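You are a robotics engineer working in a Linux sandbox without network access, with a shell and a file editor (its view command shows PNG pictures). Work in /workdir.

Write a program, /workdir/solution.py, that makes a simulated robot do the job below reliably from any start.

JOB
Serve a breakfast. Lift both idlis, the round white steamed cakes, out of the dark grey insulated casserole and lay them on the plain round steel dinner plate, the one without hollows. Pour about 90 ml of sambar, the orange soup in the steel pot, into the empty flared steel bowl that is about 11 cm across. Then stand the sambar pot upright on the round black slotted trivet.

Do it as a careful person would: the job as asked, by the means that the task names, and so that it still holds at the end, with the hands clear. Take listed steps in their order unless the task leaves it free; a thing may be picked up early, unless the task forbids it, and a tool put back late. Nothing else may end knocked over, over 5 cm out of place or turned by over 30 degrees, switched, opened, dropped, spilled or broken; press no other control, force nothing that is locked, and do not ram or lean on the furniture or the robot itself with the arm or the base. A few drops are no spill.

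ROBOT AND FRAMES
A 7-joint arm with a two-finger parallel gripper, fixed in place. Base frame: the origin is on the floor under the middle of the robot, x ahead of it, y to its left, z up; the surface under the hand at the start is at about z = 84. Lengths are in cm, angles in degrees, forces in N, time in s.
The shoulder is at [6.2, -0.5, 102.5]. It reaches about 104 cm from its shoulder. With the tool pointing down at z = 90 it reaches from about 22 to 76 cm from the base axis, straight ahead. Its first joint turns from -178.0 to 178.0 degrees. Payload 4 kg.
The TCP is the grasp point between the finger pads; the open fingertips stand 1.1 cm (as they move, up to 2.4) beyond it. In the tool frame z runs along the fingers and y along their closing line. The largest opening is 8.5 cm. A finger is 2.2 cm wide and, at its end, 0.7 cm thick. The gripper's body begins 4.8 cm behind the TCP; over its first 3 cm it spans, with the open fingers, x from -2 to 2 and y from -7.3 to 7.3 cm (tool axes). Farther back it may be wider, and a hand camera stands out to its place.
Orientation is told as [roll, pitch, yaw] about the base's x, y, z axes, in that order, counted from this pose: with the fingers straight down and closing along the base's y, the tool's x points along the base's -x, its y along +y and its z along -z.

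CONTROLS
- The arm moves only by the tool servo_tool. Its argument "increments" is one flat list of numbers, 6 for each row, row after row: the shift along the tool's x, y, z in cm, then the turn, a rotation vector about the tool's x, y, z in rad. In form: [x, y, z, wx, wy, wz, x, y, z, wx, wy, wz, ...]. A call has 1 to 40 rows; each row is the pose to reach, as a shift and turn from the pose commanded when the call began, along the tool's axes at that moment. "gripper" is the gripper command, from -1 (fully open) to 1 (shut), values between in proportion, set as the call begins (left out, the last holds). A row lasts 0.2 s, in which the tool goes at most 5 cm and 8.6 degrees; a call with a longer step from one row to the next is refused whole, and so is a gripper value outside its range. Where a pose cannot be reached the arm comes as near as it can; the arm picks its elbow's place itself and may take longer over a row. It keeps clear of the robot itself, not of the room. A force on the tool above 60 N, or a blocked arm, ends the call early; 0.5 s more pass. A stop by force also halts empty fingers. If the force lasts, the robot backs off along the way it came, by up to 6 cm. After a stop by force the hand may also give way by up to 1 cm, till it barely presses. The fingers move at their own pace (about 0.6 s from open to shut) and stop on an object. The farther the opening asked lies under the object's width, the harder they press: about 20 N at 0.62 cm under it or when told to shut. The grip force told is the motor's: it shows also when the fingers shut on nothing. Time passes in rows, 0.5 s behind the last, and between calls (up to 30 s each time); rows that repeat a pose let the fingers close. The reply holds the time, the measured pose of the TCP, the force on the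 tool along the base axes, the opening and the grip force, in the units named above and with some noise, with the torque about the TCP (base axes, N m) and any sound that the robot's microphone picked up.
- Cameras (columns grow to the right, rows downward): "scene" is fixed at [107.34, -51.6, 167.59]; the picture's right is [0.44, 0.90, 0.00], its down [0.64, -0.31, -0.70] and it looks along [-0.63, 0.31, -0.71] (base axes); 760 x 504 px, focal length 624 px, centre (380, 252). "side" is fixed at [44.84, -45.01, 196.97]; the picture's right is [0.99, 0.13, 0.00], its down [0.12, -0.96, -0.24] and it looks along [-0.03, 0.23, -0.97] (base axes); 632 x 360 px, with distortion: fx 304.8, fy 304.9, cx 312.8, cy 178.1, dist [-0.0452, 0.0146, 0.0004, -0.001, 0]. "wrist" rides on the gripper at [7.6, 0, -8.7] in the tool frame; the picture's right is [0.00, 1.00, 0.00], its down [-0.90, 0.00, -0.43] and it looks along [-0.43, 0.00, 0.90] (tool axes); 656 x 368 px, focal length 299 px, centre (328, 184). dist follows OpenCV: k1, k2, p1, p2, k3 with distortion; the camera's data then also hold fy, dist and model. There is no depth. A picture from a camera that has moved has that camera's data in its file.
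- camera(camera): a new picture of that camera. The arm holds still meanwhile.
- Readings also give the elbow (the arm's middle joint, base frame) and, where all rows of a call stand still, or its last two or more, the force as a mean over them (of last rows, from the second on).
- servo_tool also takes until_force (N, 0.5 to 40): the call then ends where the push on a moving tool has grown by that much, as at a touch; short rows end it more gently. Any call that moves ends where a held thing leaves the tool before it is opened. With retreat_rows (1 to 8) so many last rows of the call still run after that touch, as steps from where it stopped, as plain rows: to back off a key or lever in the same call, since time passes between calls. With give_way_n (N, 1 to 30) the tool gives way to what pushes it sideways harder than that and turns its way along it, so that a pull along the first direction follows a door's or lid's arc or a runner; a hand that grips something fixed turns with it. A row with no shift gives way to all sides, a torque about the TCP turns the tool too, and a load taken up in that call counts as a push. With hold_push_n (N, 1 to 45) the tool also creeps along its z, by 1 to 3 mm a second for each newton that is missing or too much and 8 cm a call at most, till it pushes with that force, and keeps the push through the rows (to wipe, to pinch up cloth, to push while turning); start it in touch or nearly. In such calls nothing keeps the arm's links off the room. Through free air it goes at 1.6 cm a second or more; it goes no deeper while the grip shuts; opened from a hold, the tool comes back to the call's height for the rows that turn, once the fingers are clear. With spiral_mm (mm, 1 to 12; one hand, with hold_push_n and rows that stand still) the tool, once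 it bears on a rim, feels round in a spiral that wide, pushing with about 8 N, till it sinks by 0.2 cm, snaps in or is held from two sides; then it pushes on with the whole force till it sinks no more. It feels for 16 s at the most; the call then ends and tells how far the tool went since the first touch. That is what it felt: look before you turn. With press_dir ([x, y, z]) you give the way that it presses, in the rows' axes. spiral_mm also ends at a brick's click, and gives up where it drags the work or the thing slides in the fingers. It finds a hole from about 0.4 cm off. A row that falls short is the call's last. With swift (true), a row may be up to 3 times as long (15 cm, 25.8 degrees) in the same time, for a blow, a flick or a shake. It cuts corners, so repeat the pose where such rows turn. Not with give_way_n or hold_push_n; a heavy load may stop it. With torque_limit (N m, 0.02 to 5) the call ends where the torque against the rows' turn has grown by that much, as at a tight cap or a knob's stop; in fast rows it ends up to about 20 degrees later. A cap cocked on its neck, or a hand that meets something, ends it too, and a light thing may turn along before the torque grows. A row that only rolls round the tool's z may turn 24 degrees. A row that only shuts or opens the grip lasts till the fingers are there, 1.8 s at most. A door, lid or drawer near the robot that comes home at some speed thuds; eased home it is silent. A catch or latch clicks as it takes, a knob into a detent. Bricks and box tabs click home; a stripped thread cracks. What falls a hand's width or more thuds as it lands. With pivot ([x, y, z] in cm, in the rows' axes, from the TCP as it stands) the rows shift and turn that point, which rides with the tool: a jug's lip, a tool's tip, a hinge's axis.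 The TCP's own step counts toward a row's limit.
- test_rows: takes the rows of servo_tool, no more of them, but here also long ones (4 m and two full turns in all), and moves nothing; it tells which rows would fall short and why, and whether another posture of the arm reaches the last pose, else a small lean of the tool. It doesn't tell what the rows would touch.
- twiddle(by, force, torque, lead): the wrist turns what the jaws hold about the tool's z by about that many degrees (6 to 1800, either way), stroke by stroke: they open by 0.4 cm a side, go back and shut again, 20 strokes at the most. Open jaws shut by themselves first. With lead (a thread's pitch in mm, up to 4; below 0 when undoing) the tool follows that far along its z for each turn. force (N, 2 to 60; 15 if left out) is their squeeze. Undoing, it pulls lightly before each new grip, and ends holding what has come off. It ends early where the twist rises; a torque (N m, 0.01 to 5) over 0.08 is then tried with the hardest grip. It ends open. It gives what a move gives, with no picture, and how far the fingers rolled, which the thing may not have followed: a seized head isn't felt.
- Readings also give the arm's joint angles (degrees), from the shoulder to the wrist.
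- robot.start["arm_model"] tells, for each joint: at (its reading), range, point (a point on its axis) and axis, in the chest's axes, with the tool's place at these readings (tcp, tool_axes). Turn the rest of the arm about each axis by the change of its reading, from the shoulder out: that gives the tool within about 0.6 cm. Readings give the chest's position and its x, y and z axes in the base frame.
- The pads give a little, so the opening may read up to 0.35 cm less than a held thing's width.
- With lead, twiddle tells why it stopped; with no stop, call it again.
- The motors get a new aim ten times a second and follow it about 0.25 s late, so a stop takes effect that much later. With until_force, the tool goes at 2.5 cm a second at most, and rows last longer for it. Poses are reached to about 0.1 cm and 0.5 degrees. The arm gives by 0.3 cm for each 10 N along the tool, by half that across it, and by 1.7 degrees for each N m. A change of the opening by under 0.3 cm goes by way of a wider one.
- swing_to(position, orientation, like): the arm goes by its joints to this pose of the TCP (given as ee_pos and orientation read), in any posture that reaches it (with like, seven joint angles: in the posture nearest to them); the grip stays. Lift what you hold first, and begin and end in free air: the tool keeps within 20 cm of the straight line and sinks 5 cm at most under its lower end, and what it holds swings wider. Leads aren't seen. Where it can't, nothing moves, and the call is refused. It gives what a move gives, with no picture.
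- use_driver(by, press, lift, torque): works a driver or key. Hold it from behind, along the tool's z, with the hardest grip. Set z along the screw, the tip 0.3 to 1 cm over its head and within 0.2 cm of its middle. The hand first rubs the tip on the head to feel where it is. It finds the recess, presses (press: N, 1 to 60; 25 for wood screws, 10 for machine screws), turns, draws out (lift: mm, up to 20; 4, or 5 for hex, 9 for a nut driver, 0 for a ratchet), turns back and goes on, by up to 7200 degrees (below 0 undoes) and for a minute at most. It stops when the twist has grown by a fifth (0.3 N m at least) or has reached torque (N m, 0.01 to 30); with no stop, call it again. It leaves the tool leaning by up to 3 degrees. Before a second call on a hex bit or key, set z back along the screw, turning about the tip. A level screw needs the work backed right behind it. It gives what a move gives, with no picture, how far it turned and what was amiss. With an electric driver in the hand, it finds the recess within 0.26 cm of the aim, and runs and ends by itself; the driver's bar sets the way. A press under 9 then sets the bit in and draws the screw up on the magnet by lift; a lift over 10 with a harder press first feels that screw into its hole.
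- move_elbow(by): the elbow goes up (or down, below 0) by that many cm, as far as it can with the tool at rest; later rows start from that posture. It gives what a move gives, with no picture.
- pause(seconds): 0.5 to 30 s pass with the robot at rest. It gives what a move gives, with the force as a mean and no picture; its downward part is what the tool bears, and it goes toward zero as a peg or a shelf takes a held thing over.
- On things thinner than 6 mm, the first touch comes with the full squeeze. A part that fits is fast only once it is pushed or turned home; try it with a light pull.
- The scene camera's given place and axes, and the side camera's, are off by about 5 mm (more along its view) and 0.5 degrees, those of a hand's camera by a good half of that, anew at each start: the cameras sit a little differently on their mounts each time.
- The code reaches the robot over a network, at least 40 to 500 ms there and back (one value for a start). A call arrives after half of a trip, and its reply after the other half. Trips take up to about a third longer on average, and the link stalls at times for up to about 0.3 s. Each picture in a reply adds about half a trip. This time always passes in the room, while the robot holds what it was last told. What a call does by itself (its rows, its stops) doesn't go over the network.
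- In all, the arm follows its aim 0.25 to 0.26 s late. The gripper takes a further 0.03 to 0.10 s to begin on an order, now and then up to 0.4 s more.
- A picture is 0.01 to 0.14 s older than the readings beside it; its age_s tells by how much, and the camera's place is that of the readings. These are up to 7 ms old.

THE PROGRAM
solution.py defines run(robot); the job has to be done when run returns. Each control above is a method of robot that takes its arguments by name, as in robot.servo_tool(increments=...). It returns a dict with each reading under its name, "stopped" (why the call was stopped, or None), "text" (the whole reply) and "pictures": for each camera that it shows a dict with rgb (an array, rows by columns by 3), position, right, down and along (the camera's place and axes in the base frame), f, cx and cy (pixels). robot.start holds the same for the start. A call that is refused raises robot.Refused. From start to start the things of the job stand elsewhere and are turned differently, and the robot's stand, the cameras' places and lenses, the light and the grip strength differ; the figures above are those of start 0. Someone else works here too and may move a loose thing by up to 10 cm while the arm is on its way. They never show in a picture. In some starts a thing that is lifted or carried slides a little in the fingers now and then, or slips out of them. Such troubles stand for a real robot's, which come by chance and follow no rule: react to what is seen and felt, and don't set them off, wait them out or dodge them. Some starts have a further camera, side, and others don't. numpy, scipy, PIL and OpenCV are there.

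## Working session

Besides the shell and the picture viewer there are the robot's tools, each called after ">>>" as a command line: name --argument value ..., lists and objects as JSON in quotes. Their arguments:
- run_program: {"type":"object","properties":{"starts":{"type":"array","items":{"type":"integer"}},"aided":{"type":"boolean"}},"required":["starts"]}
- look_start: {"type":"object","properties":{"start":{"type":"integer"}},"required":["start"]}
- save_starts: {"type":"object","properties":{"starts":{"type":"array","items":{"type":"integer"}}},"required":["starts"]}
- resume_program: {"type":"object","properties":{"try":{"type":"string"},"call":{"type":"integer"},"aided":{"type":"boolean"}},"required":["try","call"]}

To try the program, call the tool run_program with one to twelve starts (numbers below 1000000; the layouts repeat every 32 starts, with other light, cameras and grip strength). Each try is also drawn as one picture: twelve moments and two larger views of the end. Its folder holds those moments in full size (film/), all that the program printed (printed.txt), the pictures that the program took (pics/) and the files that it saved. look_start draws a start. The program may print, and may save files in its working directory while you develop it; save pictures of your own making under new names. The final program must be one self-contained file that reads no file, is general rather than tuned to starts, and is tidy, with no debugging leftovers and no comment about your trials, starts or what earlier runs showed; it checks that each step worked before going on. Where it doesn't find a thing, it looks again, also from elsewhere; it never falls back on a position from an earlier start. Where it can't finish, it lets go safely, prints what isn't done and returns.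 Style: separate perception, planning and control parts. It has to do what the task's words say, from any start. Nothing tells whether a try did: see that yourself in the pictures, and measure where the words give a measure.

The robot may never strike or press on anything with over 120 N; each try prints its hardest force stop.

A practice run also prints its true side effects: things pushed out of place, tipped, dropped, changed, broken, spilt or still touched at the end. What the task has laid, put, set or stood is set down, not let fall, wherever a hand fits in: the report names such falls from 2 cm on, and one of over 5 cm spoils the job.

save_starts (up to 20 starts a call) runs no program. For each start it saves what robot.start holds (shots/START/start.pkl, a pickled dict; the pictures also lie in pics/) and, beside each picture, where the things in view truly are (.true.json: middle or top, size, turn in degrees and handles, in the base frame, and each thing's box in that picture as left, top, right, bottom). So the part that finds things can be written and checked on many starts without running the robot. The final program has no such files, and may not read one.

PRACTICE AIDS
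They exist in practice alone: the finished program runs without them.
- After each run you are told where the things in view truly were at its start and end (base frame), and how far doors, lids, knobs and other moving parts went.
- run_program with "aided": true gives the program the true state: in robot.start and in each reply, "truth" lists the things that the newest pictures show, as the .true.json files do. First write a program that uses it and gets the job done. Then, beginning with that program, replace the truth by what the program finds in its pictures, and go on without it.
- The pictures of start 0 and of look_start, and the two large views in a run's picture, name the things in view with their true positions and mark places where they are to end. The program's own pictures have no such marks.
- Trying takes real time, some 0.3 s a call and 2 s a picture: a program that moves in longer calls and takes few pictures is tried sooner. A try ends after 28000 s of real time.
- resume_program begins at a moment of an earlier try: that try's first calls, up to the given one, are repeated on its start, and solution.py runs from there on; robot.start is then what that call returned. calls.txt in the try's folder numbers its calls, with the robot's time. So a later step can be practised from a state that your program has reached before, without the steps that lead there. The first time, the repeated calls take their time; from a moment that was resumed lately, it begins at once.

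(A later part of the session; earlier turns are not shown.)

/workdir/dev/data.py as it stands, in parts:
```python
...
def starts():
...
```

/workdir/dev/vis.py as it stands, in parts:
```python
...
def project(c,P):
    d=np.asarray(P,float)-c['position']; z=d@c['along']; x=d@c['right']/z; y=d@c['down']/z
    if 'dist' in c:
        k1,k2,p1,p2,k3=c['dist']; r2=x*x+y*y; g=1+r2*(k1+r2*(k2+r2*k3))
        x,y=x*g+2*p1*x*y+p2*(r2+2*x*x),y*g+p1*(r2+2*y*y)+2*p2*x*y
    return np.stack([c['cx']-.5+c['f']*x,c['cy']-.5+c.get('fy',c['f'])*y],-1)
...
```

View /workdir/dev/t.jpg

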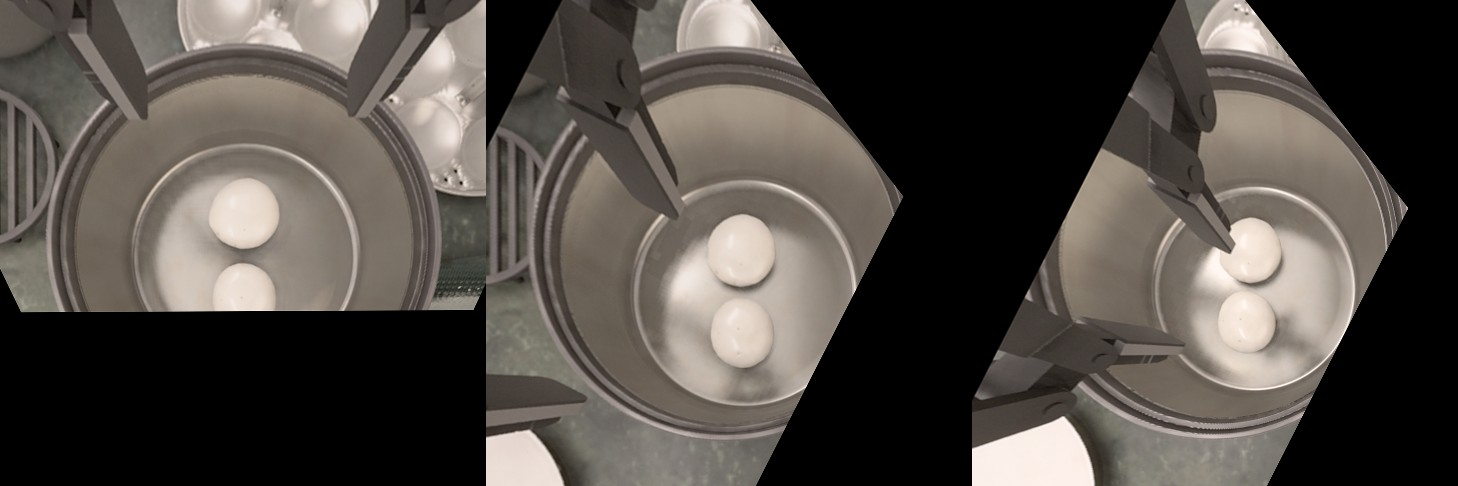

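```bash
cd /workdir; cat > dev/det.py <<'E'
from dataclasses import dataclass
import cv2, numpy as np
from vis import project
COUNTER_Z=84.0
@dataclass(frozen=True)
class Shape:
    radius: float
    height: float
    rings: tuple
SHAPES={
 'pot':Shape(9.7,10.9,((9.7,10.85),(8.4,10.5))),
 'bowl':Shape(5.6,5.5,((5.6,5.5),(4.65,5.0))),
 'plate':Shape(12.7,2.2,((12.7,2.2),(12.15,2.2),(10.9,.3))),
 'trivet':Shape(9.0,1.8,((8.95,1.8),(8.2,1.8))),
 'casserole':Shape(14.4,11.,((14.1,10.6),(13.1,9.7))),
 'mould':Shape(11.1,4.4,((11.,2.),)),
 'water':Shape(8.3,6.4,((8.2,6.3),)),
}
class TopView:
    def __init__(self,picture,lo,hi):
        self.picture=picture
        mid=np.append((np.asarray(lo)+hi)/2,COUNTER_Z+4)
        self.step=float(np.clip(np.linalg.norm(mid-picture['position'])/picture['f'],.08,.3))
        self.x=np.arange(lo[0],hi[0],self.step); self.y=np.arange(lo[1],hi[1],self.step)
        self.cache={}
    def level(self,h):
        if h not in self.cache:
            X,Y=np.meshgrid(self.x,self.y,indexing='ij'); P=np.stack([X,Y,np.full_like(X,COUNTER_Z+h)],-1)
            uv=project(self.picture,P).astype(np.float32); rgb=self.picture['rgb']
            d=P-self.picture['position']; ahead=d@self.picture['along']>.4*np.linalg.norm(d,axis=-1)
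            seen=ahead&(uv>2).all(-1)&(uv<np.array(rgb.shape[1::-1])-3).all(-1)
            col=cv2.remap(rgb.astype(np.float32),uv[...,0],uv[...,1],cv2.INTER_LINEAR,borderMode=cv2.BORDER_REPLICATE)
            g=cv2.GaussianBlur(np.log(col.mean(-1)+20),(0,0),.9)
            grad=(cv2.Sobel(g,cv2.CV_32F,0,1)+1j*cv2.Sobel(g,cv2.CV_32F,1,0))/8
            edge=seen*grad**2/(np.abs(grad)**2+.02**2)
            self.cache[h]=col,seen,edge,grad
        return self.cache[h]
    def polar(self,r):
        n=int(r/self.step)+3; k=np.arange(-n,n+1); z=k[:,None]+1j*k[None,:]
        return np.abs(z)*self.step,np.angle(z)
    def mean(self,field,kernel):
        return cv2.filter2D(np.ascontiguousarray(field,np.float32),-1,kernel.astype(np.float32),borderType=cv2.BORDER_CONSTANT)
    def disc(self,field,r):
        d,_=self.polar(r); k=d<=r
        return self.mean(field,k/k.sum())
    def ring(self,r,h):
        d,a=self.polar(r); k=np.exp(-.5*((d-r)/(.8*self.step))**2); k/=k.sum(); e=self.level(h)[2]
        return self.mean(e.real,k*np.cos(2*a))+self.mean(e.imag,k*np.sin(2*a))
def feats(v,kind):
    s=SHAPES[kind]; F={'ring':np.mean([v.ring(*r) for r in s.rings],0)}
    r,h=s.rings[-1]; col,seen,edge,grad=v.level(h); sv=v.disc(seen,.85*r)+1e-3
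    med=np.median(v.picture['rgb'].reshape(-1,3),0)+10
    F['seen']=sv
    F['orange']=v.disc(seen*(np.log((col[...,0]+10)/(col[...,2]+10))-np.log(med[0]/med[2])>.4),.85*r)/sv
    F['busy']=v.disc(seen*(np.abs(grad)>.03),.85*r)/sv
    F['stripe']=np.hypot(v.disc(edge.real,.85*r),v.disc(edge.imag,.85*r))/sv
    F['bright']=v.disc(seen*np.log((col.mean(-1)+10)/med.mean()),.85*r)/sv
    return F
E
cat > dev/a6.py <<'E'
import sys; sys.path.insert(0,'/workdir/dev')
from det import *; from data import starts; import pickle,time
from scipy.ndimage import maximum_filter
R=[]
t=time.time()
for i,(s,T) in enumerate(starts()):
    for cam,c in s['pictures'].items():
        v=TopView(c,(5,-90),(100,85))
        for k in SHAPES:
            F=feats(v,k); S=F['ring']; pk=np.argwhere((S==maximum_filter(S,int(4/v.step)))&(S>.15))
            best=None
            for a,b in pk:
                e=np.hypot(v.x[a]-T[k][0],v.y[b]-T[k][1]); R.append((i,cam,k,e,(round(v.x[a]),round(v.y[b])),{n:round(float(f[a,b]),2) for n,f in F.items()}))
print(time.time()-t); pickle.dump(R,open('dev/R.pkl','wb'))
E
cat > dev/a7.py <<'E'
import pickle,numpy as np
R=pickle.load(open('/workdir/dev/R.pkl','rb'))
for k in ('pot','bowl','plate','trivet','casserole','mould','water'):
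    print('==',k)
    for cam in ('scene','side','wrist'):
        P=[r for r in R if r[2]==k and r[1]==cam and r[3]<2.7]
        if not P: continue
        print(' ',cam,len(P),' '.join(f"{n} {np.percentile([r[5][n] for r in P],[0,15,50,100]).round(2)}" for n in P[0][5] if n=='ring' or n in {'pot':['orange'],'plate':['busy','bright'],'trivet':['stripe','bright'],'mould':['busy']}.get(k,[])))
    N=sorted([r for r in R if r[2]==k and r[3]>=2.7],key=lambda r:-r[5]['ring'])
    for r in N[:3]: print('   F',r[0],r[1],round(r[3]),r[4],list(r[5].values()))
E
python3 dev/a6.py; python3 dev/a7.py
```

```text
Still running in the background as job /tmp/bash_jobs.1000/a84f74189a9f (pid 2174).
```

```bash
cat /tmp/bash_jobs.1000/a84f74189a9f/stdout /tmp/bash_jobs.1000/a84f74189a9f/stderr
```

```text
794.8858878612518
== pot
  scene 32 ring [0.66 0.83 0.87 0.95] orange [0.79 0.99 1.   1.  ]
  side 32 ring [0.34 0.72 0.89 0.93] orange [0.39 0.78 1.   1.  ]
  wrist 32 ring [0.19 0.44 0.66 0.97] orange [0.68 0.93 1.   1.  ]
   F 27 wrist 47 (28, -43) [0.83, 1.0, 0.0, 0.0, 0.07, 0.95]
   F 11 wrist 44 (27, -42) [0.81, 1.0, -0.0, 0.07, 0.12, 1.11]
   F 12 wrist 47 (40, -41) [0.72, 1.0, 0.0, 0.01, 0.04, 0.94]
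== bowl
  scene 32 ring [0.43 0.78 0.84 0.92]
  side 32 ring [0.78 0.84 0.87 0.91]
  wrist 19 ring [0.18 0.29 0.63 0.89]
   F 5 side 35 (57, 59) [0.62, 1.0, 0.0, 0.51, 0.18, 0.49]
   F 17 side 30 (67, 58) [0.57, 1.0, 0.0, 0.27, 0.19, 0.11]
   F 6 side 41 (35, 11) [0.56, 1.0, 1.0, 0.02, 0.07, 0.07]
== plate
  scene 33 ring [0.55 0.75 0.86 0.94] busy [0.  0.  0.  0.1] bright [0.39 0.51 0.68 0.9 ]
  side 32 ring [0.46 0.68 0.88 0.93] busy [0.   0.   0.   0.13] bright [0.45 0.55 0.69 1.06]
  wrist 23 ring [0.18 0.29 0.54 0.9 ] busy [0.   0.   0.   0.02] bright [0.42 0.71 0.81 1.11]
   F 31 side 42 (70, -29) [0.83, 1.0, 0.0, 0.18, 0.02, 0.48]
   F 2 wrist 57 (40, 12) [0.79, 1.0, 0.99, 0.26, 0.08, 0.31]
   F 23 side 35 (71, -24) [0.79, 1.0, -0.0, 0.18, 0.01, 0.7]
== trivet
  scene 32 ring [0.58 0.6  0.66 0.71] stripe [0.55 0.6  0.68 0.77] bright [-0.87 -0.72 -0.56 -0.36]
  side 32 ring [0.27 0.44 0.54 0.62] stripe [0.5  0.71 0.8  0.86] bright [-0.91 -0.74 -0.64  0.11]
  wrist 31 ring [0.27 0.33 0.61 0.71] stripe [0.58 0.61 0.65 0.8 ] bright [-0.45 -0.27 -0.22 -0.01]
   F 19 side 78 (68, 70) [0.88, 1.0, 0.0, 0.3, 0.05, -0.15]
   F 26 side 87 (63, 56) [0.88, 1.0, -0.0, 0.44, 0.09, -0.14]
   F 2 side 87 (58, 68) [0.87, 1.0, 0.0, 0.37, 0.09, 0.24]
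== casserole
  scene 32 ring [0.59 0.64 0.8  0.88]
  side 32 ring [0.59 0.62 0.72 0.82]
  wrist 31 ring [0.18 0.28 0.42 0.68]
   F 20 side 7 (55, -26) [0.6, 1.0, -0.0, 0.28, 0.13, 0.57]
   F 18 side 7 (60, -25) [0.59, 1.0, 0.0, 0.48, 0.19, 0.49]
   F 23 side 3 (72, -21) [0.57, 1.0, 0.0, 0.29, 0.04, 0.63]
== mould
  scene 32 ring [0.46 0.54 0.73 0.97] busy [0.42 0.48 0.53 0.72]
  side 32 ring [0.61 0.91 0.96 0.97] busy [0.37 0.59 0.64 0.74]
  wrist 31 ring [0.22 0.38 0.7  0.98] busy [0.23 0.3  0.37 0.58]
   F 16 scene 40 (31, 6) [0.97, 1.0, 0.95, 0.22, 0.06, -0.16]
   F 17 scene 34 (41, 1) [0.95, 1.0, 0.95, 0.17, 0.01, 0.02]
   F 30 scene 38 (36, 16) [0.93, 1.0, 0.94, 0.18, 0.06, -0.27]
== water
  scene 16 ring [0.2  0.41 0.74 0.96]
  side 27 ring [0.17 0.29 0.95 0.97]
  wrist 9 ring [0.22 0.28 0.43 0.92]
   F 28 side 57 (39, 7) [0.89, 1.0, 1.0, 0.19, 0.13, -0.12]
   F 14 side 56 (45, 3) [0.87, 1.0, 1.0, 0.32, 0.05, 0.04]
   F 20 side 60 (33, 5) [0.87, 1.0, 1.0, 0.26, 0.1, -0.0]
```

```bash
cd /workdir; mkdir -p src
cat > src/0_head.py <<'E'
"""Serve a breakfast: two idlis onto the plate, 90 ml of sambar into the bowl, the pot onto the trivet.

The file has four parts: perception (pictures in, places out), planning (geometry only),
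control (talks to the robot) and the job itself. Units are cm, degrees, N, ml and s.
"""
from dataclasses import dataclass, replace

import cv2
import numpy as np
from scipy.ndimage import map_coordinates
from scipy.optimize import brentq, least_squares
from scipy.spatial.transform import Rotation

UP = np.array([0.0, 0.0, 1.0])
COUNTER_Z = 84.0
COUNTER_AREA = ((8.0, -85.0), (95.0, 80.0))     # corners of the area that is searched
SERVING_ML = 90.0
SAMBAR_N_PER_ML = 0.0101


@dataclass(frozen=True)
class Shape:
    """A round thing. Heights count from the counter; rings are its visible edges (radius, height)."""
    radius: float
    height: float
    floor: float
    rings: tuple


SHAPES = {
    "pot": Shape(9.7, 10.9, 0.1, ((9.7, 10.85), (8.4, 10.5))),
    "trivet": Shape(9.0, 1.8, 1.8, ((8.95, 1.8), (8.2, 1.8))),
    "casserole": Shape(14.4, 11.0, 1.2, ((14.1, 10.6), (13.1, 9.7))),
    "plate": Shape(12.7, 2.2, 0.1, ((12.7, 2.2), (12.15, 2.2), (10.9, 0.3))),
    "mould": Shape(11.1, 4.4, 2.0, ((11.0, 2.0),)),
    "wide bowl": Shape(8.3, 6.4, 0.1, ((8.2, 6.3),)),
    "bowl": Shape(5.6, 5.5, 0.1, ((5.6, 5.5), (4.65, 5.0))),
}
POT, BOWL = SHAPES["pot"], SHAPES["bowl"]
POT_WALL_RADIUS = 8.45
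POT_BRIM_DEPTH = 10.4           # from the pot's floor to the edge that the soup runs over
CASSEROLE_INNER_RADIUS = 12.4
IDLI_RADIUS = 3.65
IDLI_THICKNESS = 2.6

TOOL_DOWN = np.diag([-1.0, 1.0, -1.0])          # the tool's axes at orientation [0, 0, 0]
CAMERA_PLACE = np.array([7.6, 0.0, -8.7])       # the hand camera in the tool frame
CAMERA_PITCH = 25.5
MAX_OPENING = 8.5


class Unfinished(Exception):
    """A step can't be done; the message says why."""


def turn(axis, degrees):
    return Rotation.from_rotvec(np.radians(degrees) * np.asarray(axis) / np.linalg.norm(axis)).as_matrix()


def heading(degrees):
    """The level unit vector that points in this direction."""
    return np.array([np.cos(np.radians(degrees)), np.sin(np.radians(degrees)), 0.0])


def bearing(vector):
    return float(np.degrees(np.arctan2(vector[1], vector[0])))


def wrap(degrees):
    return (degrees + 180.0) % 360.0 - 180.0


def above(xy, height):
    """The point at this height over the counter."""
    return np.array([xy[0], xy[1], COUNTER_Z + height])


def gap(a, b):
    """The level distance between two points."""
    return float(np.hypot(a[0] - b[0], a[1] - b[1]))


def circle(radius, z, degrees):
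    angle = np.radians(degrees)
    return np.stack([radius * np.cos(angle), radius * np.sin(angle), np.full(len(angle), z)], -1)


@dataclass(frozen=True)
class Pose:
    p: np.ndarray
    R: np.ndarray

    def __matmul__(self, other):
        return Pose(self.p + self.R @ other.p, self.R @ other.R)

    def inverse(self):
        return Pose(-self.R.T @ self.p, self.R.T)

    def place(self, points):
        return np.asarray(points) @ self.R.T + self.p

    def shifted(self, by):
        return Pose(self.p + by, self.R)

    def angle_to(self, other):
        return float(np.degrees(Rotation.from_matrix(self.R.T @ other.R).magnitude()))

    @property
    def tilt(self):
        """The angle between this frame's z and the vertical."""
        return float(np.degrees(np.arccos(min(1.0, abs(self.R[2, 2])))))


E
cat > src/1_perception.py <<'E'
# ----------------------------------------------------------------------------------------------
# Perception
# ----------------------------------------------------------------------------------------------

class Picture:
    """A camera's picture, freed of lens distortion."""

    def __init__(self, data):
        self.eye = np.array(data["position"], float)
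        self.focal = data["f"]
        lens = np.array([[data["f"], 0.0, data["cx"] - 0.5],
                         [0.0, data.get("fy", data["f"]), data["cy"] - 0.5], [0.0, 0.0, 1.0]])
        self.rgb = np.ascontiguousarray(data["rgb"], np.float32)
        if data.get("dist") is not None:
            self.rgb = cv2.undistort(self.rgb, lens, np.array(data["dist"], float))
        self.matrix = lens @ np.array([data["right"], data["down"], data["along"]], float)
        self.typical = np.median(self.rgb[::4, ::4].reshape(-1, 3), axis=0) + 10.0

    def project(self, points):
        """Pixel places (column, row) of points in the base frame."""
        rays = (points - self.eye) @ self.matrix.T
        return rays[..., :2] / np.maximum(rays[..., 2:], 1e-3)

    def shows(self, pixels):
        return ((pixels > 2) & (pixels < np.array(self.rgb.shape[1::-1]) - 3)).all(-1)

    def colours(self, pixels):
        where = [pixels[..., 1], pixels[..., 0]]
        return np.stack([map_coordinates(self.rgb[..., k], where, order=1, mode="nearest")
                         for k in range(3)], -1)


@dataclass(frozen=True)
class Layer:
    """What a picture shows of one level plane, on a top view's grid."""
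    rgb: np.ndarray
    seen: np.ndarray
    slope: np.ndarray       # the gradient of log brightness, as a complex number
    edge: np.ndarray        # its doubled angle, with a length that saturates at 1


class TopView:
    """A picture redrawn from straight above, so that level circles are circles of true size."""

    def __init__(self, picture, low, high):
        self.picture = picture
        self.origin = np.array(low, float)
        distance = np.linalg.norm(above((self.origin + high) / 2, 4.0) - picture.eye)
        self.step = float(np.clip(distance / picture.focal, 0.08, 0.3))
        self.x, self.y = np.meshgrid(np.arange(low[0], high[0], self.step),
                                     np.arange(low[1], high[1], self.step), indexing="ij")
        self.layers = {}

    def layer(self, height):
        if height not in self.layers:
            rays = self.picture.matrix @ np.column_stack([
                [0.0, self.step, 0.0], [self.step, 0.0, 0.0], above(self.origin, height) - self.picture.eye])
            size, flags = self.x.shape[::-1], cv2.INTER_LINEAR | cv2.WARP_INVERSE_MAP
            rgb = cv2.warpPerspective(self.picture.rgb, rays, size, flags=flags, borderMode=cv2.BORDER_REPLICATE)
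            frame = np.pad(np.ones(np.array(self.picture.rgb.shape[:2]) - 6, np.float32), 3)
            rows, columns = np.ogrid[:size[1], :size[0]]
            ahead = rays[2, 0] * columns + rays[2, 1] * rows + rays[2, 2] > 1.0
            seen = cv2.warpPerspective(frame, rays, size, flags=flags) * ahead
            grey = cv2.GaussianBlur(np.log(cv2.cvtColor(rgb, cv2.COLOR_RGB2GRAY) + 20.0), (0, 0), 0.9)
            slope = seen * (cv2.Sobel(grey, cv2.CV_32F, 0, 1) + 1j * cv2.Sobel(grey, cv2.CV_32F, 1, 0)) / 8
            self.layers[height] = Layer(rgb, seen, slope, slope ** 2 / (np.abs(slope) ** 2 + 0.02 ** 2))
        return self.layers[height]

    def match_ring(self, field, radius, harmonic, width=0.0):
        """For each centre, how well the field's directions follow a circle around it (-1 to 1)."""
        width = max(width, 0.8 * self.step)
        half = int((radius + 3 * width) / self.step)
        offsets = self.step * np.add.outer(np.arange(-half, half + 1), 1j * np.arange(-half, half + 1))
        weight = np.exp(-0.5 * ((np.abs(offsets) - radius) / width) ** 2)
        kernel = weight / weight.sum() * np.exp(1j * harmonic * np.angle(offsets))
        return sum(cv2.filter2D(part(field).astype(np.float32), -1, part(kernel).astype(np.float32),
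                                borderType=cv2.BORDER_CONSTANT) for part in (np.real, np.imag))

    def peaks(self, score, least):
        """The local maxima of a score map as (score, xy), best first."""
        span = np.ones((int(2.5 / self.step),) * 2, np.uint8)
        cells = np.argwhere((score >= least) & (score == cv2.dilate(score, span)))
        found = [(float(score[i, j]), np.array([self.x[i, j], self.y[i, j]])) for i, j in cells]
        return sorted(found, key=lambda peak: -peak[0])

    def inside(self, xy, radius, height):
        """The colours, gradients and edges that are seen within a disc."""
        layer = self.layer(height)
        disc = ((self.x - xy[0]) ** 2 + (self.y - xy[1]) ** 2 < radius ** 2) & (layer.seen > 0.99)
        return layer.rgb[disc] + 10.0, layer.slope[disc], layer.edge[disc]


def looks_like(kind, view, xy):
    """Whether what lies within the ring at xy has this kind's colour and texture."""
    radius, height = SHAPES[kind].rings[-1]
    rgb, slope, edge = view.inside(xy, 0.85 * radius, height)
    if len(rgb) < 30:
        return False
    typical = view.picture.typical
    orange = np.mean(rgb[:, 0] / rgb[:, 2] > 1.5 * min(typical[0] / typical[2], 1.3))
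    busy = np.mean(np.abs(slope) > 0.03)
    if kind == "pot":
        return orange > 0.4
    if kind == "trivet":
        return abs(edge.mean()) > 0.4
    if kind == "plate":
        return orange < 0.2 and busy < 0.2 and rgb.mean() > 1.2 * typical.mean()
    if kind == "mould":
        return orange < 0.2 and busy > 0.22
    return True


def find_in_view(kind, view, others, least):
    """The best (score, xy) for a kind that doesn't overlap the other things, or None."""
    shape = SHAPES[kind]
    score = np.mean([view.match_ring(view.layer(height).edge, radius, 2) for radius, height in shape.rings], 0)
    for value, xy in view.peaks(score, least)[:20]:
        apart = all(gap(xy, place) > shape.radius + SHAPES[other].radius - 5.0
                    for other, place in others.items() if other != kind)
        if apart and looks_like(kind, view, xy):
            return value, xy
    return None


def find_near(kind, picture, guess, within, least):
    """The best (score, xy) for a kind close to a guess, or None."""
    reach = within + SHAPES[kind].radius + 1.0
    found = find_in_view(kind, TopView(picture, guess - reach, guess + reach), {}, least)
    return found if found and gap(found[1], guess) <= within else None


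def survey(pictures):
    """The places of all round things that these pictures show, the most distinctive ones first."""
    views = [TopView(picture, *COUNTER_AREA) for picture in pictures]
    things = {}
    for kind, shape in SHAPES.items():
        least = 0.42 if len(shape.rings) > 1 else 0.6
        found = [hit for hit in (find_in_view(kind, view, things, least) for view in views) if hit]
        if found:
            things[kind] = max(found, key=lambda hit: hit[0])[1]
    return things


E
cat > dev/build.sh <<'E'
#!/bin/bash
cd /workdir; cat src/[0-9]_*.py > dev/sol.py; cp dev/sol.py solution.py
if [ "$1" = dev ]; then cat dev/hook.py >> solution.py; fi
python3 -m py_compile solution.py
E
chmod +x dev/build.sh; dev/build.sh
cat > dev/a6.py <<'E'
import sys; sys.path.insert(0,'/workdir/dev')
from sol import *; from data import starts; import time
t=time.time()
for i,(s,T) in enumerate(starts()):
    T['wide bowl']=T['water']
    for cams in (('scene',),('scene','side'),('scene','side','wrist')):
        th=survey([Picture(s['pictures'][c]) for c in cams])
        bad=[(k,th[k].round() if k in th else None) for k in SHAPES if (k not in th and k!='wide bowl') or (k in th and gap(th[k],T[k])>2.5)]
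        if bad: print(i,len(cams),bad)
print(time.time()-t)
E
timeout 550 python3 dev/a6.py
```

```text
14 1 [('mould', None)]
22 1 [('mould', None)]
25 1 [('mould', None)]
26 1 [('mould', None)]
28 1 [('mould', None)]
31 1 [('mould', None)]
493.0287640094757
```

```bash
cd /workdir; cat dev/build.sh; cat src/0_head.py src/1_perception.py
```

```text
#!/bin/bash
cd /workdir; cat src/[0-9]_*.py > dev/sol.py; cp dev/sol.py solution.py
if [ "$1" = dev ]; then cat dev/hook.py >> solution.py; fi
python3 -m py_compile solution.py
"""Serve a breakfast: two idlis onto the plate, 90 ml of sambar into the bowl, the pot onto the trivet.

The file has four parts: perception (pictures in, places out), planning (geometry only),
control (talks to the robot) and the job itself. Units are cm, degrees, N, ml and s.
"""
from dataclasses import dataclass, replace

import cv2
import numpy as np
from scipy.ndimage import map_coordinates
from scipy.optimize import brentq, least_squares
from scipy.spatial.transform import Rotation

UP = np.array([0.0, 0.0, 1.0])
COUNTER_Z = 84.0
COUNTER_AREA = ((8.0, -85.0), (95.0, 80.0))     # corners of the area that is searched
SERVING_ML = 90.0
SAMBAR_N_PER_ML = 0.0101


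@dataclass(frozen=True)
class Shape:
    """A round thing. Heights count from the counter; rings are its visible edges (radius, height)."""
    radius: float
    height: float
    floor: float
    rings: tuple


SHAPES = {
    "pot": Shape(9.7, 10.9, 0.1, ((9.7, 10.85), (8.4, 10.5))),
    "trivet": Shape(9.0, 1.8, 1.8, ((8.95, 1.8), (8.2, 1.8))),
    "casserole": Shape(14.4, 11.0, 1.2, ((14.1, 10.6), (13.1, 9.7))),
    "plate": Shape(12.7, 2.2, 0.1, ((12.7, 2.2), (12.15, 2.2), (10.9, 0.3))),
    "mould": Shape(11.1, 4.4, 2.0, ((11.0, 2.0),)),
    "wide bowl": Shape(8.3, 6.4, 0.1, ((8.2, 6.3),)),
    "bowl": Shape(5.6, 5.5, 0.1, ((5.6, 5.5), (4.65, 5.0))),
}
POT, BOWL = SHAPES["pot"], SHAPES["bowl"]
POT_WALL_RADIUS = 8.45
POT_BRIM_DEPTH = 10.4           # from the pot's floor to the edge that the soup runs over
CASSEROLE_INNER_RADIUS = 12.4
IDLI_RADIUS = 3.65
IDLI_THICKNESS = 2.6

TOOL_DOWN = np.diag([-1.0, 1.0, -1.0])          # the tool's axes at orientation [0, 0, 0]
CAMERA_PLACE = np.array([7.6, 0.0, -8.7])       # the hand camera in the tool frame
CAMERA_PITCH = 25.5
MAX_OPENING = 8.5


class Unfinished(Exception):
    """A step can't be done; the message says why."""


def turn(axis, degrees):
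    return Rotation.from_rotvec(np.radians(degrees) * np.asarray(axis) / np.linalg.norm(axis)).as_matrix()


def heading(degrees):
    """The level unit vector that points in this direction."""
    return np.array([np.cos(np.radians(degrees)), np.sin(np.radians(degrees)), 0.0])


def bearing(vector):
    return float(np.degrees(np.arctan2(vector[1], vector[0])))


def wrap(degrees):
    return (degrees + 180.0) % 360.0 - 180.0


def above(xy, height):
    """The point at this height over the counter."""
    return np.array([xy[0], xy[1], COUNTER_Z + height])


def gap(a, b):
    """The level distance between two points."""
    return float(np.hypot(a[0] - b[0], a[1] - b[1]))


def circle(radius, z, degrees):
    angle = np.radians(degrees)
    return np.stack([radius * np.cos(angle), radius * np.sin(angle), np.full(len(angle), z)], -1)


@dataclass(frozen=True)
class Pose:
    p: np.ndarray
    R: np.ndarray

    def __matmul__(self, other):
        return Pose(self.p + self.R @ other.p, self.R @ other.R)

    def inverse(self):
        return Pose(-self.R.T @ self.p, self.R.T)

    def place(self, points):
        return np.asarray(points) @ self.R.T + self.p

    def shifted(self, by):
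        return Pose(self.p + by, self.R)

    def angle_to(self, other):
        return float(np.degrees(Rotation.from_matrix(self.R.T @ other.R).magnitude()))

    @property
    def tilt(self):
        """The angle between this frame's z and the vertical."""
        return float(np.degrees(np.arccos(min(1.0, abs(self.R[2, 2])))))


# ----------------------------------------------------------------------------------------------
# Perception
# ----------------------------------------------------------------------------------------------

class Picture:
    """A camera's picture, freed of lens distortion."""

    def __init__(self, data):
        self.eye = np.array(data["position"], float)
        self.focal = data["f"]
        lens = np.array([[data["f"], 0.0, data["cx"] - 0.5],
                         [0.0, data.get("fy", data["f"]), data["cy"] - 0.5], [0.0, 0.0, 1.0]])
        self.rgb = np.ascontiguousarray(data["rgb"], np.float32)
        if data.get("dist") is not None:
            self.rgb = cv2.undistort(self.rgb, lens, np.array(data["dist"], float))
        self.matrix = lens @ np.array([data["right"], data["down"], data["along"]], float)
        self.typical = np.median(self.rgb[::4, ::4].reshape(-1, 3), axis=0) + 10.0

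    def project(self, points):
        """Pixel places (column, row) of points in the base frame."""
        rays = (points - self.eye) @ self.matrix.T
        return rays[..., :2] / np.maximum(rays[..., 2:], 1e-3)

    def shows(self, pixels):
        return ((pixels > 2) & (pixels < np.array(self.rgb.shape[1::-1]) - 3)).all(-1)

    def colours(self, pixels):
        where = [pixels[..., 1], pixels[..., 0]]
        return np.stack([map_coordinates(self.rgb[..., k], where, order=1, mode="nearest")
                         for k in range(3)], -1)


@dataclass(frozen=True)
class Layer:
    """What a picture shows of one level plane, on a top view's grid."""
    rgb: np.ndarray
    seen: np.ndarray
    slope: np.ndarray       # the gradient of log brightness, as a complex number
    edge: np.ndarray        # its doubled angle, with a length that saturates at 1


class TopView:
    """A picture redrawn from straight above, so that level circles are circles of true size."""

    def __init__(self, picture, low, high):
        self.picture = picture
        self.origin = np.array(low, float)
        distance = np.linalg.norm(above((self.origin + high) / 2, 4.0) - picture.eye)
        self.step = float(np.clip(distance / picture.focal, 0.08, 0.3))
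        self.x, self.y = np.meshgrid(np.arange(low[0], high[0], self.step),
                                     np.arange(low[1], high[1], self.step), indexing="ij")
        self.layers = {}

    def layer(self, height):
        if height not in self.layers:
            rays = self.picture.matrix @ np.column_stack([
                [0.0, self.step, 0.0], [self.step, 0.0, 0.0], above(self.origin, height) - self.picture.eye])
            size, flags = self.x.shape[::-1], cv2.INTER_LINEAR | cv2.WARP_INVERSE_MAP
            rgb = cv2.warpPerspective(self.picture.rgb, rays, size, flags=flags, borderMode=cv2.BORDER_REPLICATE)
            frame = np.pad(np.ones(np.array(self.picture.rgb.shape[:2]) - 6, np.float32), 3)
            rows, columns = np.ogrid[:size[1], :size[0]]
            ahead = rays[2, 0] * columns + rays[2, 1] * rows + rays[2, 2] > 1.0
            seen = cv2.warpPerspective(frame, rays, size, flags=flags) * ahead
            grey = cv2.GaussianBlur(np.log(cv2.cvtColor(rgb, cv2.COLOR_RGB2GRAY) + 20.0), (0, 0), 0.9)
            slope = seen * (cv2.Sobel(grey, cv2.CV_32F, 0, 1) + 1j * cv2.Sobel(grey, cv2.CV_32F, 1, 0)) / 8
            self.layers[height] = Layer(rgb, seen, slope, slope ** 2 / (np.abs(slope) ** 2 + 0.02 ** 2))
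        return self.layers[height]

    def match_ring(self, field, radius, harmonic, width=0.0):
        """For each centre, how well the field's directions follow a circle around it (-1 to 1)."""
        width = max(width, 0.8 * self.step)
        half = int((radius + 3 * width) / self.step)
        offsets = self.step * np.add.outer(np.arange(-half, half + 1), 1j * np.arange(-half, half + 1))
        weight = np.exp(-0.5 * ((np.abs(offsets) - radius) / width) ** 2)
        kernel = weight / weight.sum() * np.exp(1j * harmonic * np.angle(offsets))
        return sum(cv2.filter2D(part(field).astype(np.float32), -1, part(kernel).astype(np.float32),
                                borderType=cv2.BORDER_CONSTANT) for part in (np.real, np.imag))

    def peaks(self, score, least):
        """The local maxima of a score map as (score, xy), best first."""
        span = np.ones((int(2.5 / self.step),) * 2, np.uint8)
        cells = np.argwhere((score >= least) & (score == cv2.dilate(score, span)))
        found = [(float(score[i, j]), np.array([self.x[i, j], self.y[i, j]])) for i, j in cells]
        return sorted(found, key=lambda peak: -peak[0])

    def inside(self, xy, radius, height):
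        """The colours, gradients and edges that are seen within a disc."""
        layer = self.layer(height)
        disc = ((self.x - xy[0]) ** 2 + (self.y - xy[1]) ** 2 < radius ** 2) & (layer.seen > 0.99)
        return layer.rgb[disc] + 10.0, layer.slope[disc], layer.edge[disc]


def looks_like(kind, view, xy):
    """Whether what lies within the ring at xy has this kind's colour and texture."""
    radius, height = SHAPES[kind].rings[-1]
    rgb, slope, edge = view.inside(xy, 0.85 * radius, height)
    if len(rgb) < 30:
        return False
    typical = view.picture.typical
    orange = np.mean(rgb[:, 0] / rgb[:, 2] > 1.5 * min(typical[0] / typical[2], 1.3))
    busy = np.mean(np.abs(slope) > 0.03)
    if kind == "pot":
        return orange > 0.4
    if kind == "trivet":
        return abs(edge.mean()) > 0.4
    if kind == "plate":
        return orange < 0.2 and busy < 0.2 and rgb.mean() > 1.2 * typical.mean()
    if kind == "mould":
        return orange < 0.2 and busy > 0.22
    return True


def find_in_view(kind, view, others, least):
    """The best (score, xy) for a kind that doesn't overlap the other things, or None."""
    shape = SHAPES[kind]
    score = np.mean([view.match_ring(view.layer(height).edge, radius, 2) for radius, height in shape.rings], 0)
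    for value, xy in view.peaks(score, least)[:20]:
        apart = all(gap(xy, place) > shape.radius + SHAPES[other].radius - 5.0
                    for other, place in others.items() if other != kind)
        if apart and looks_like(kind, view, xy):
            return value, xy
    return None


def find_near(kind, picture, guess, within, least):
    """The best (score, xy) for a kind close to a guess, or None."""
    reach = within + SHAPES[kind].radius + 1.0
    found = find_in_view(kind, TopView(picture, guess - reach, guess + reach), {}, least)
    return found if found and gap(found[1], guess) <= within else None


def survey(pictures):
    """The places of all round things that these pictures show, the most distinctive ones first."""
    views = [TopView(picture, *COUNTER_AREA) for picture in pictures]
    things = {}
    for kind, shape in SHAPES.items():
        least = 0.42 if len(shape.rings) > 1 else 0.6
        found = [hit for hit in (find_in_view(kind, view, things, least) for view in views) if hit]
        if found:
            things[kind] = max(found, key=lambda hit: hit[0])[1]
    return things
```

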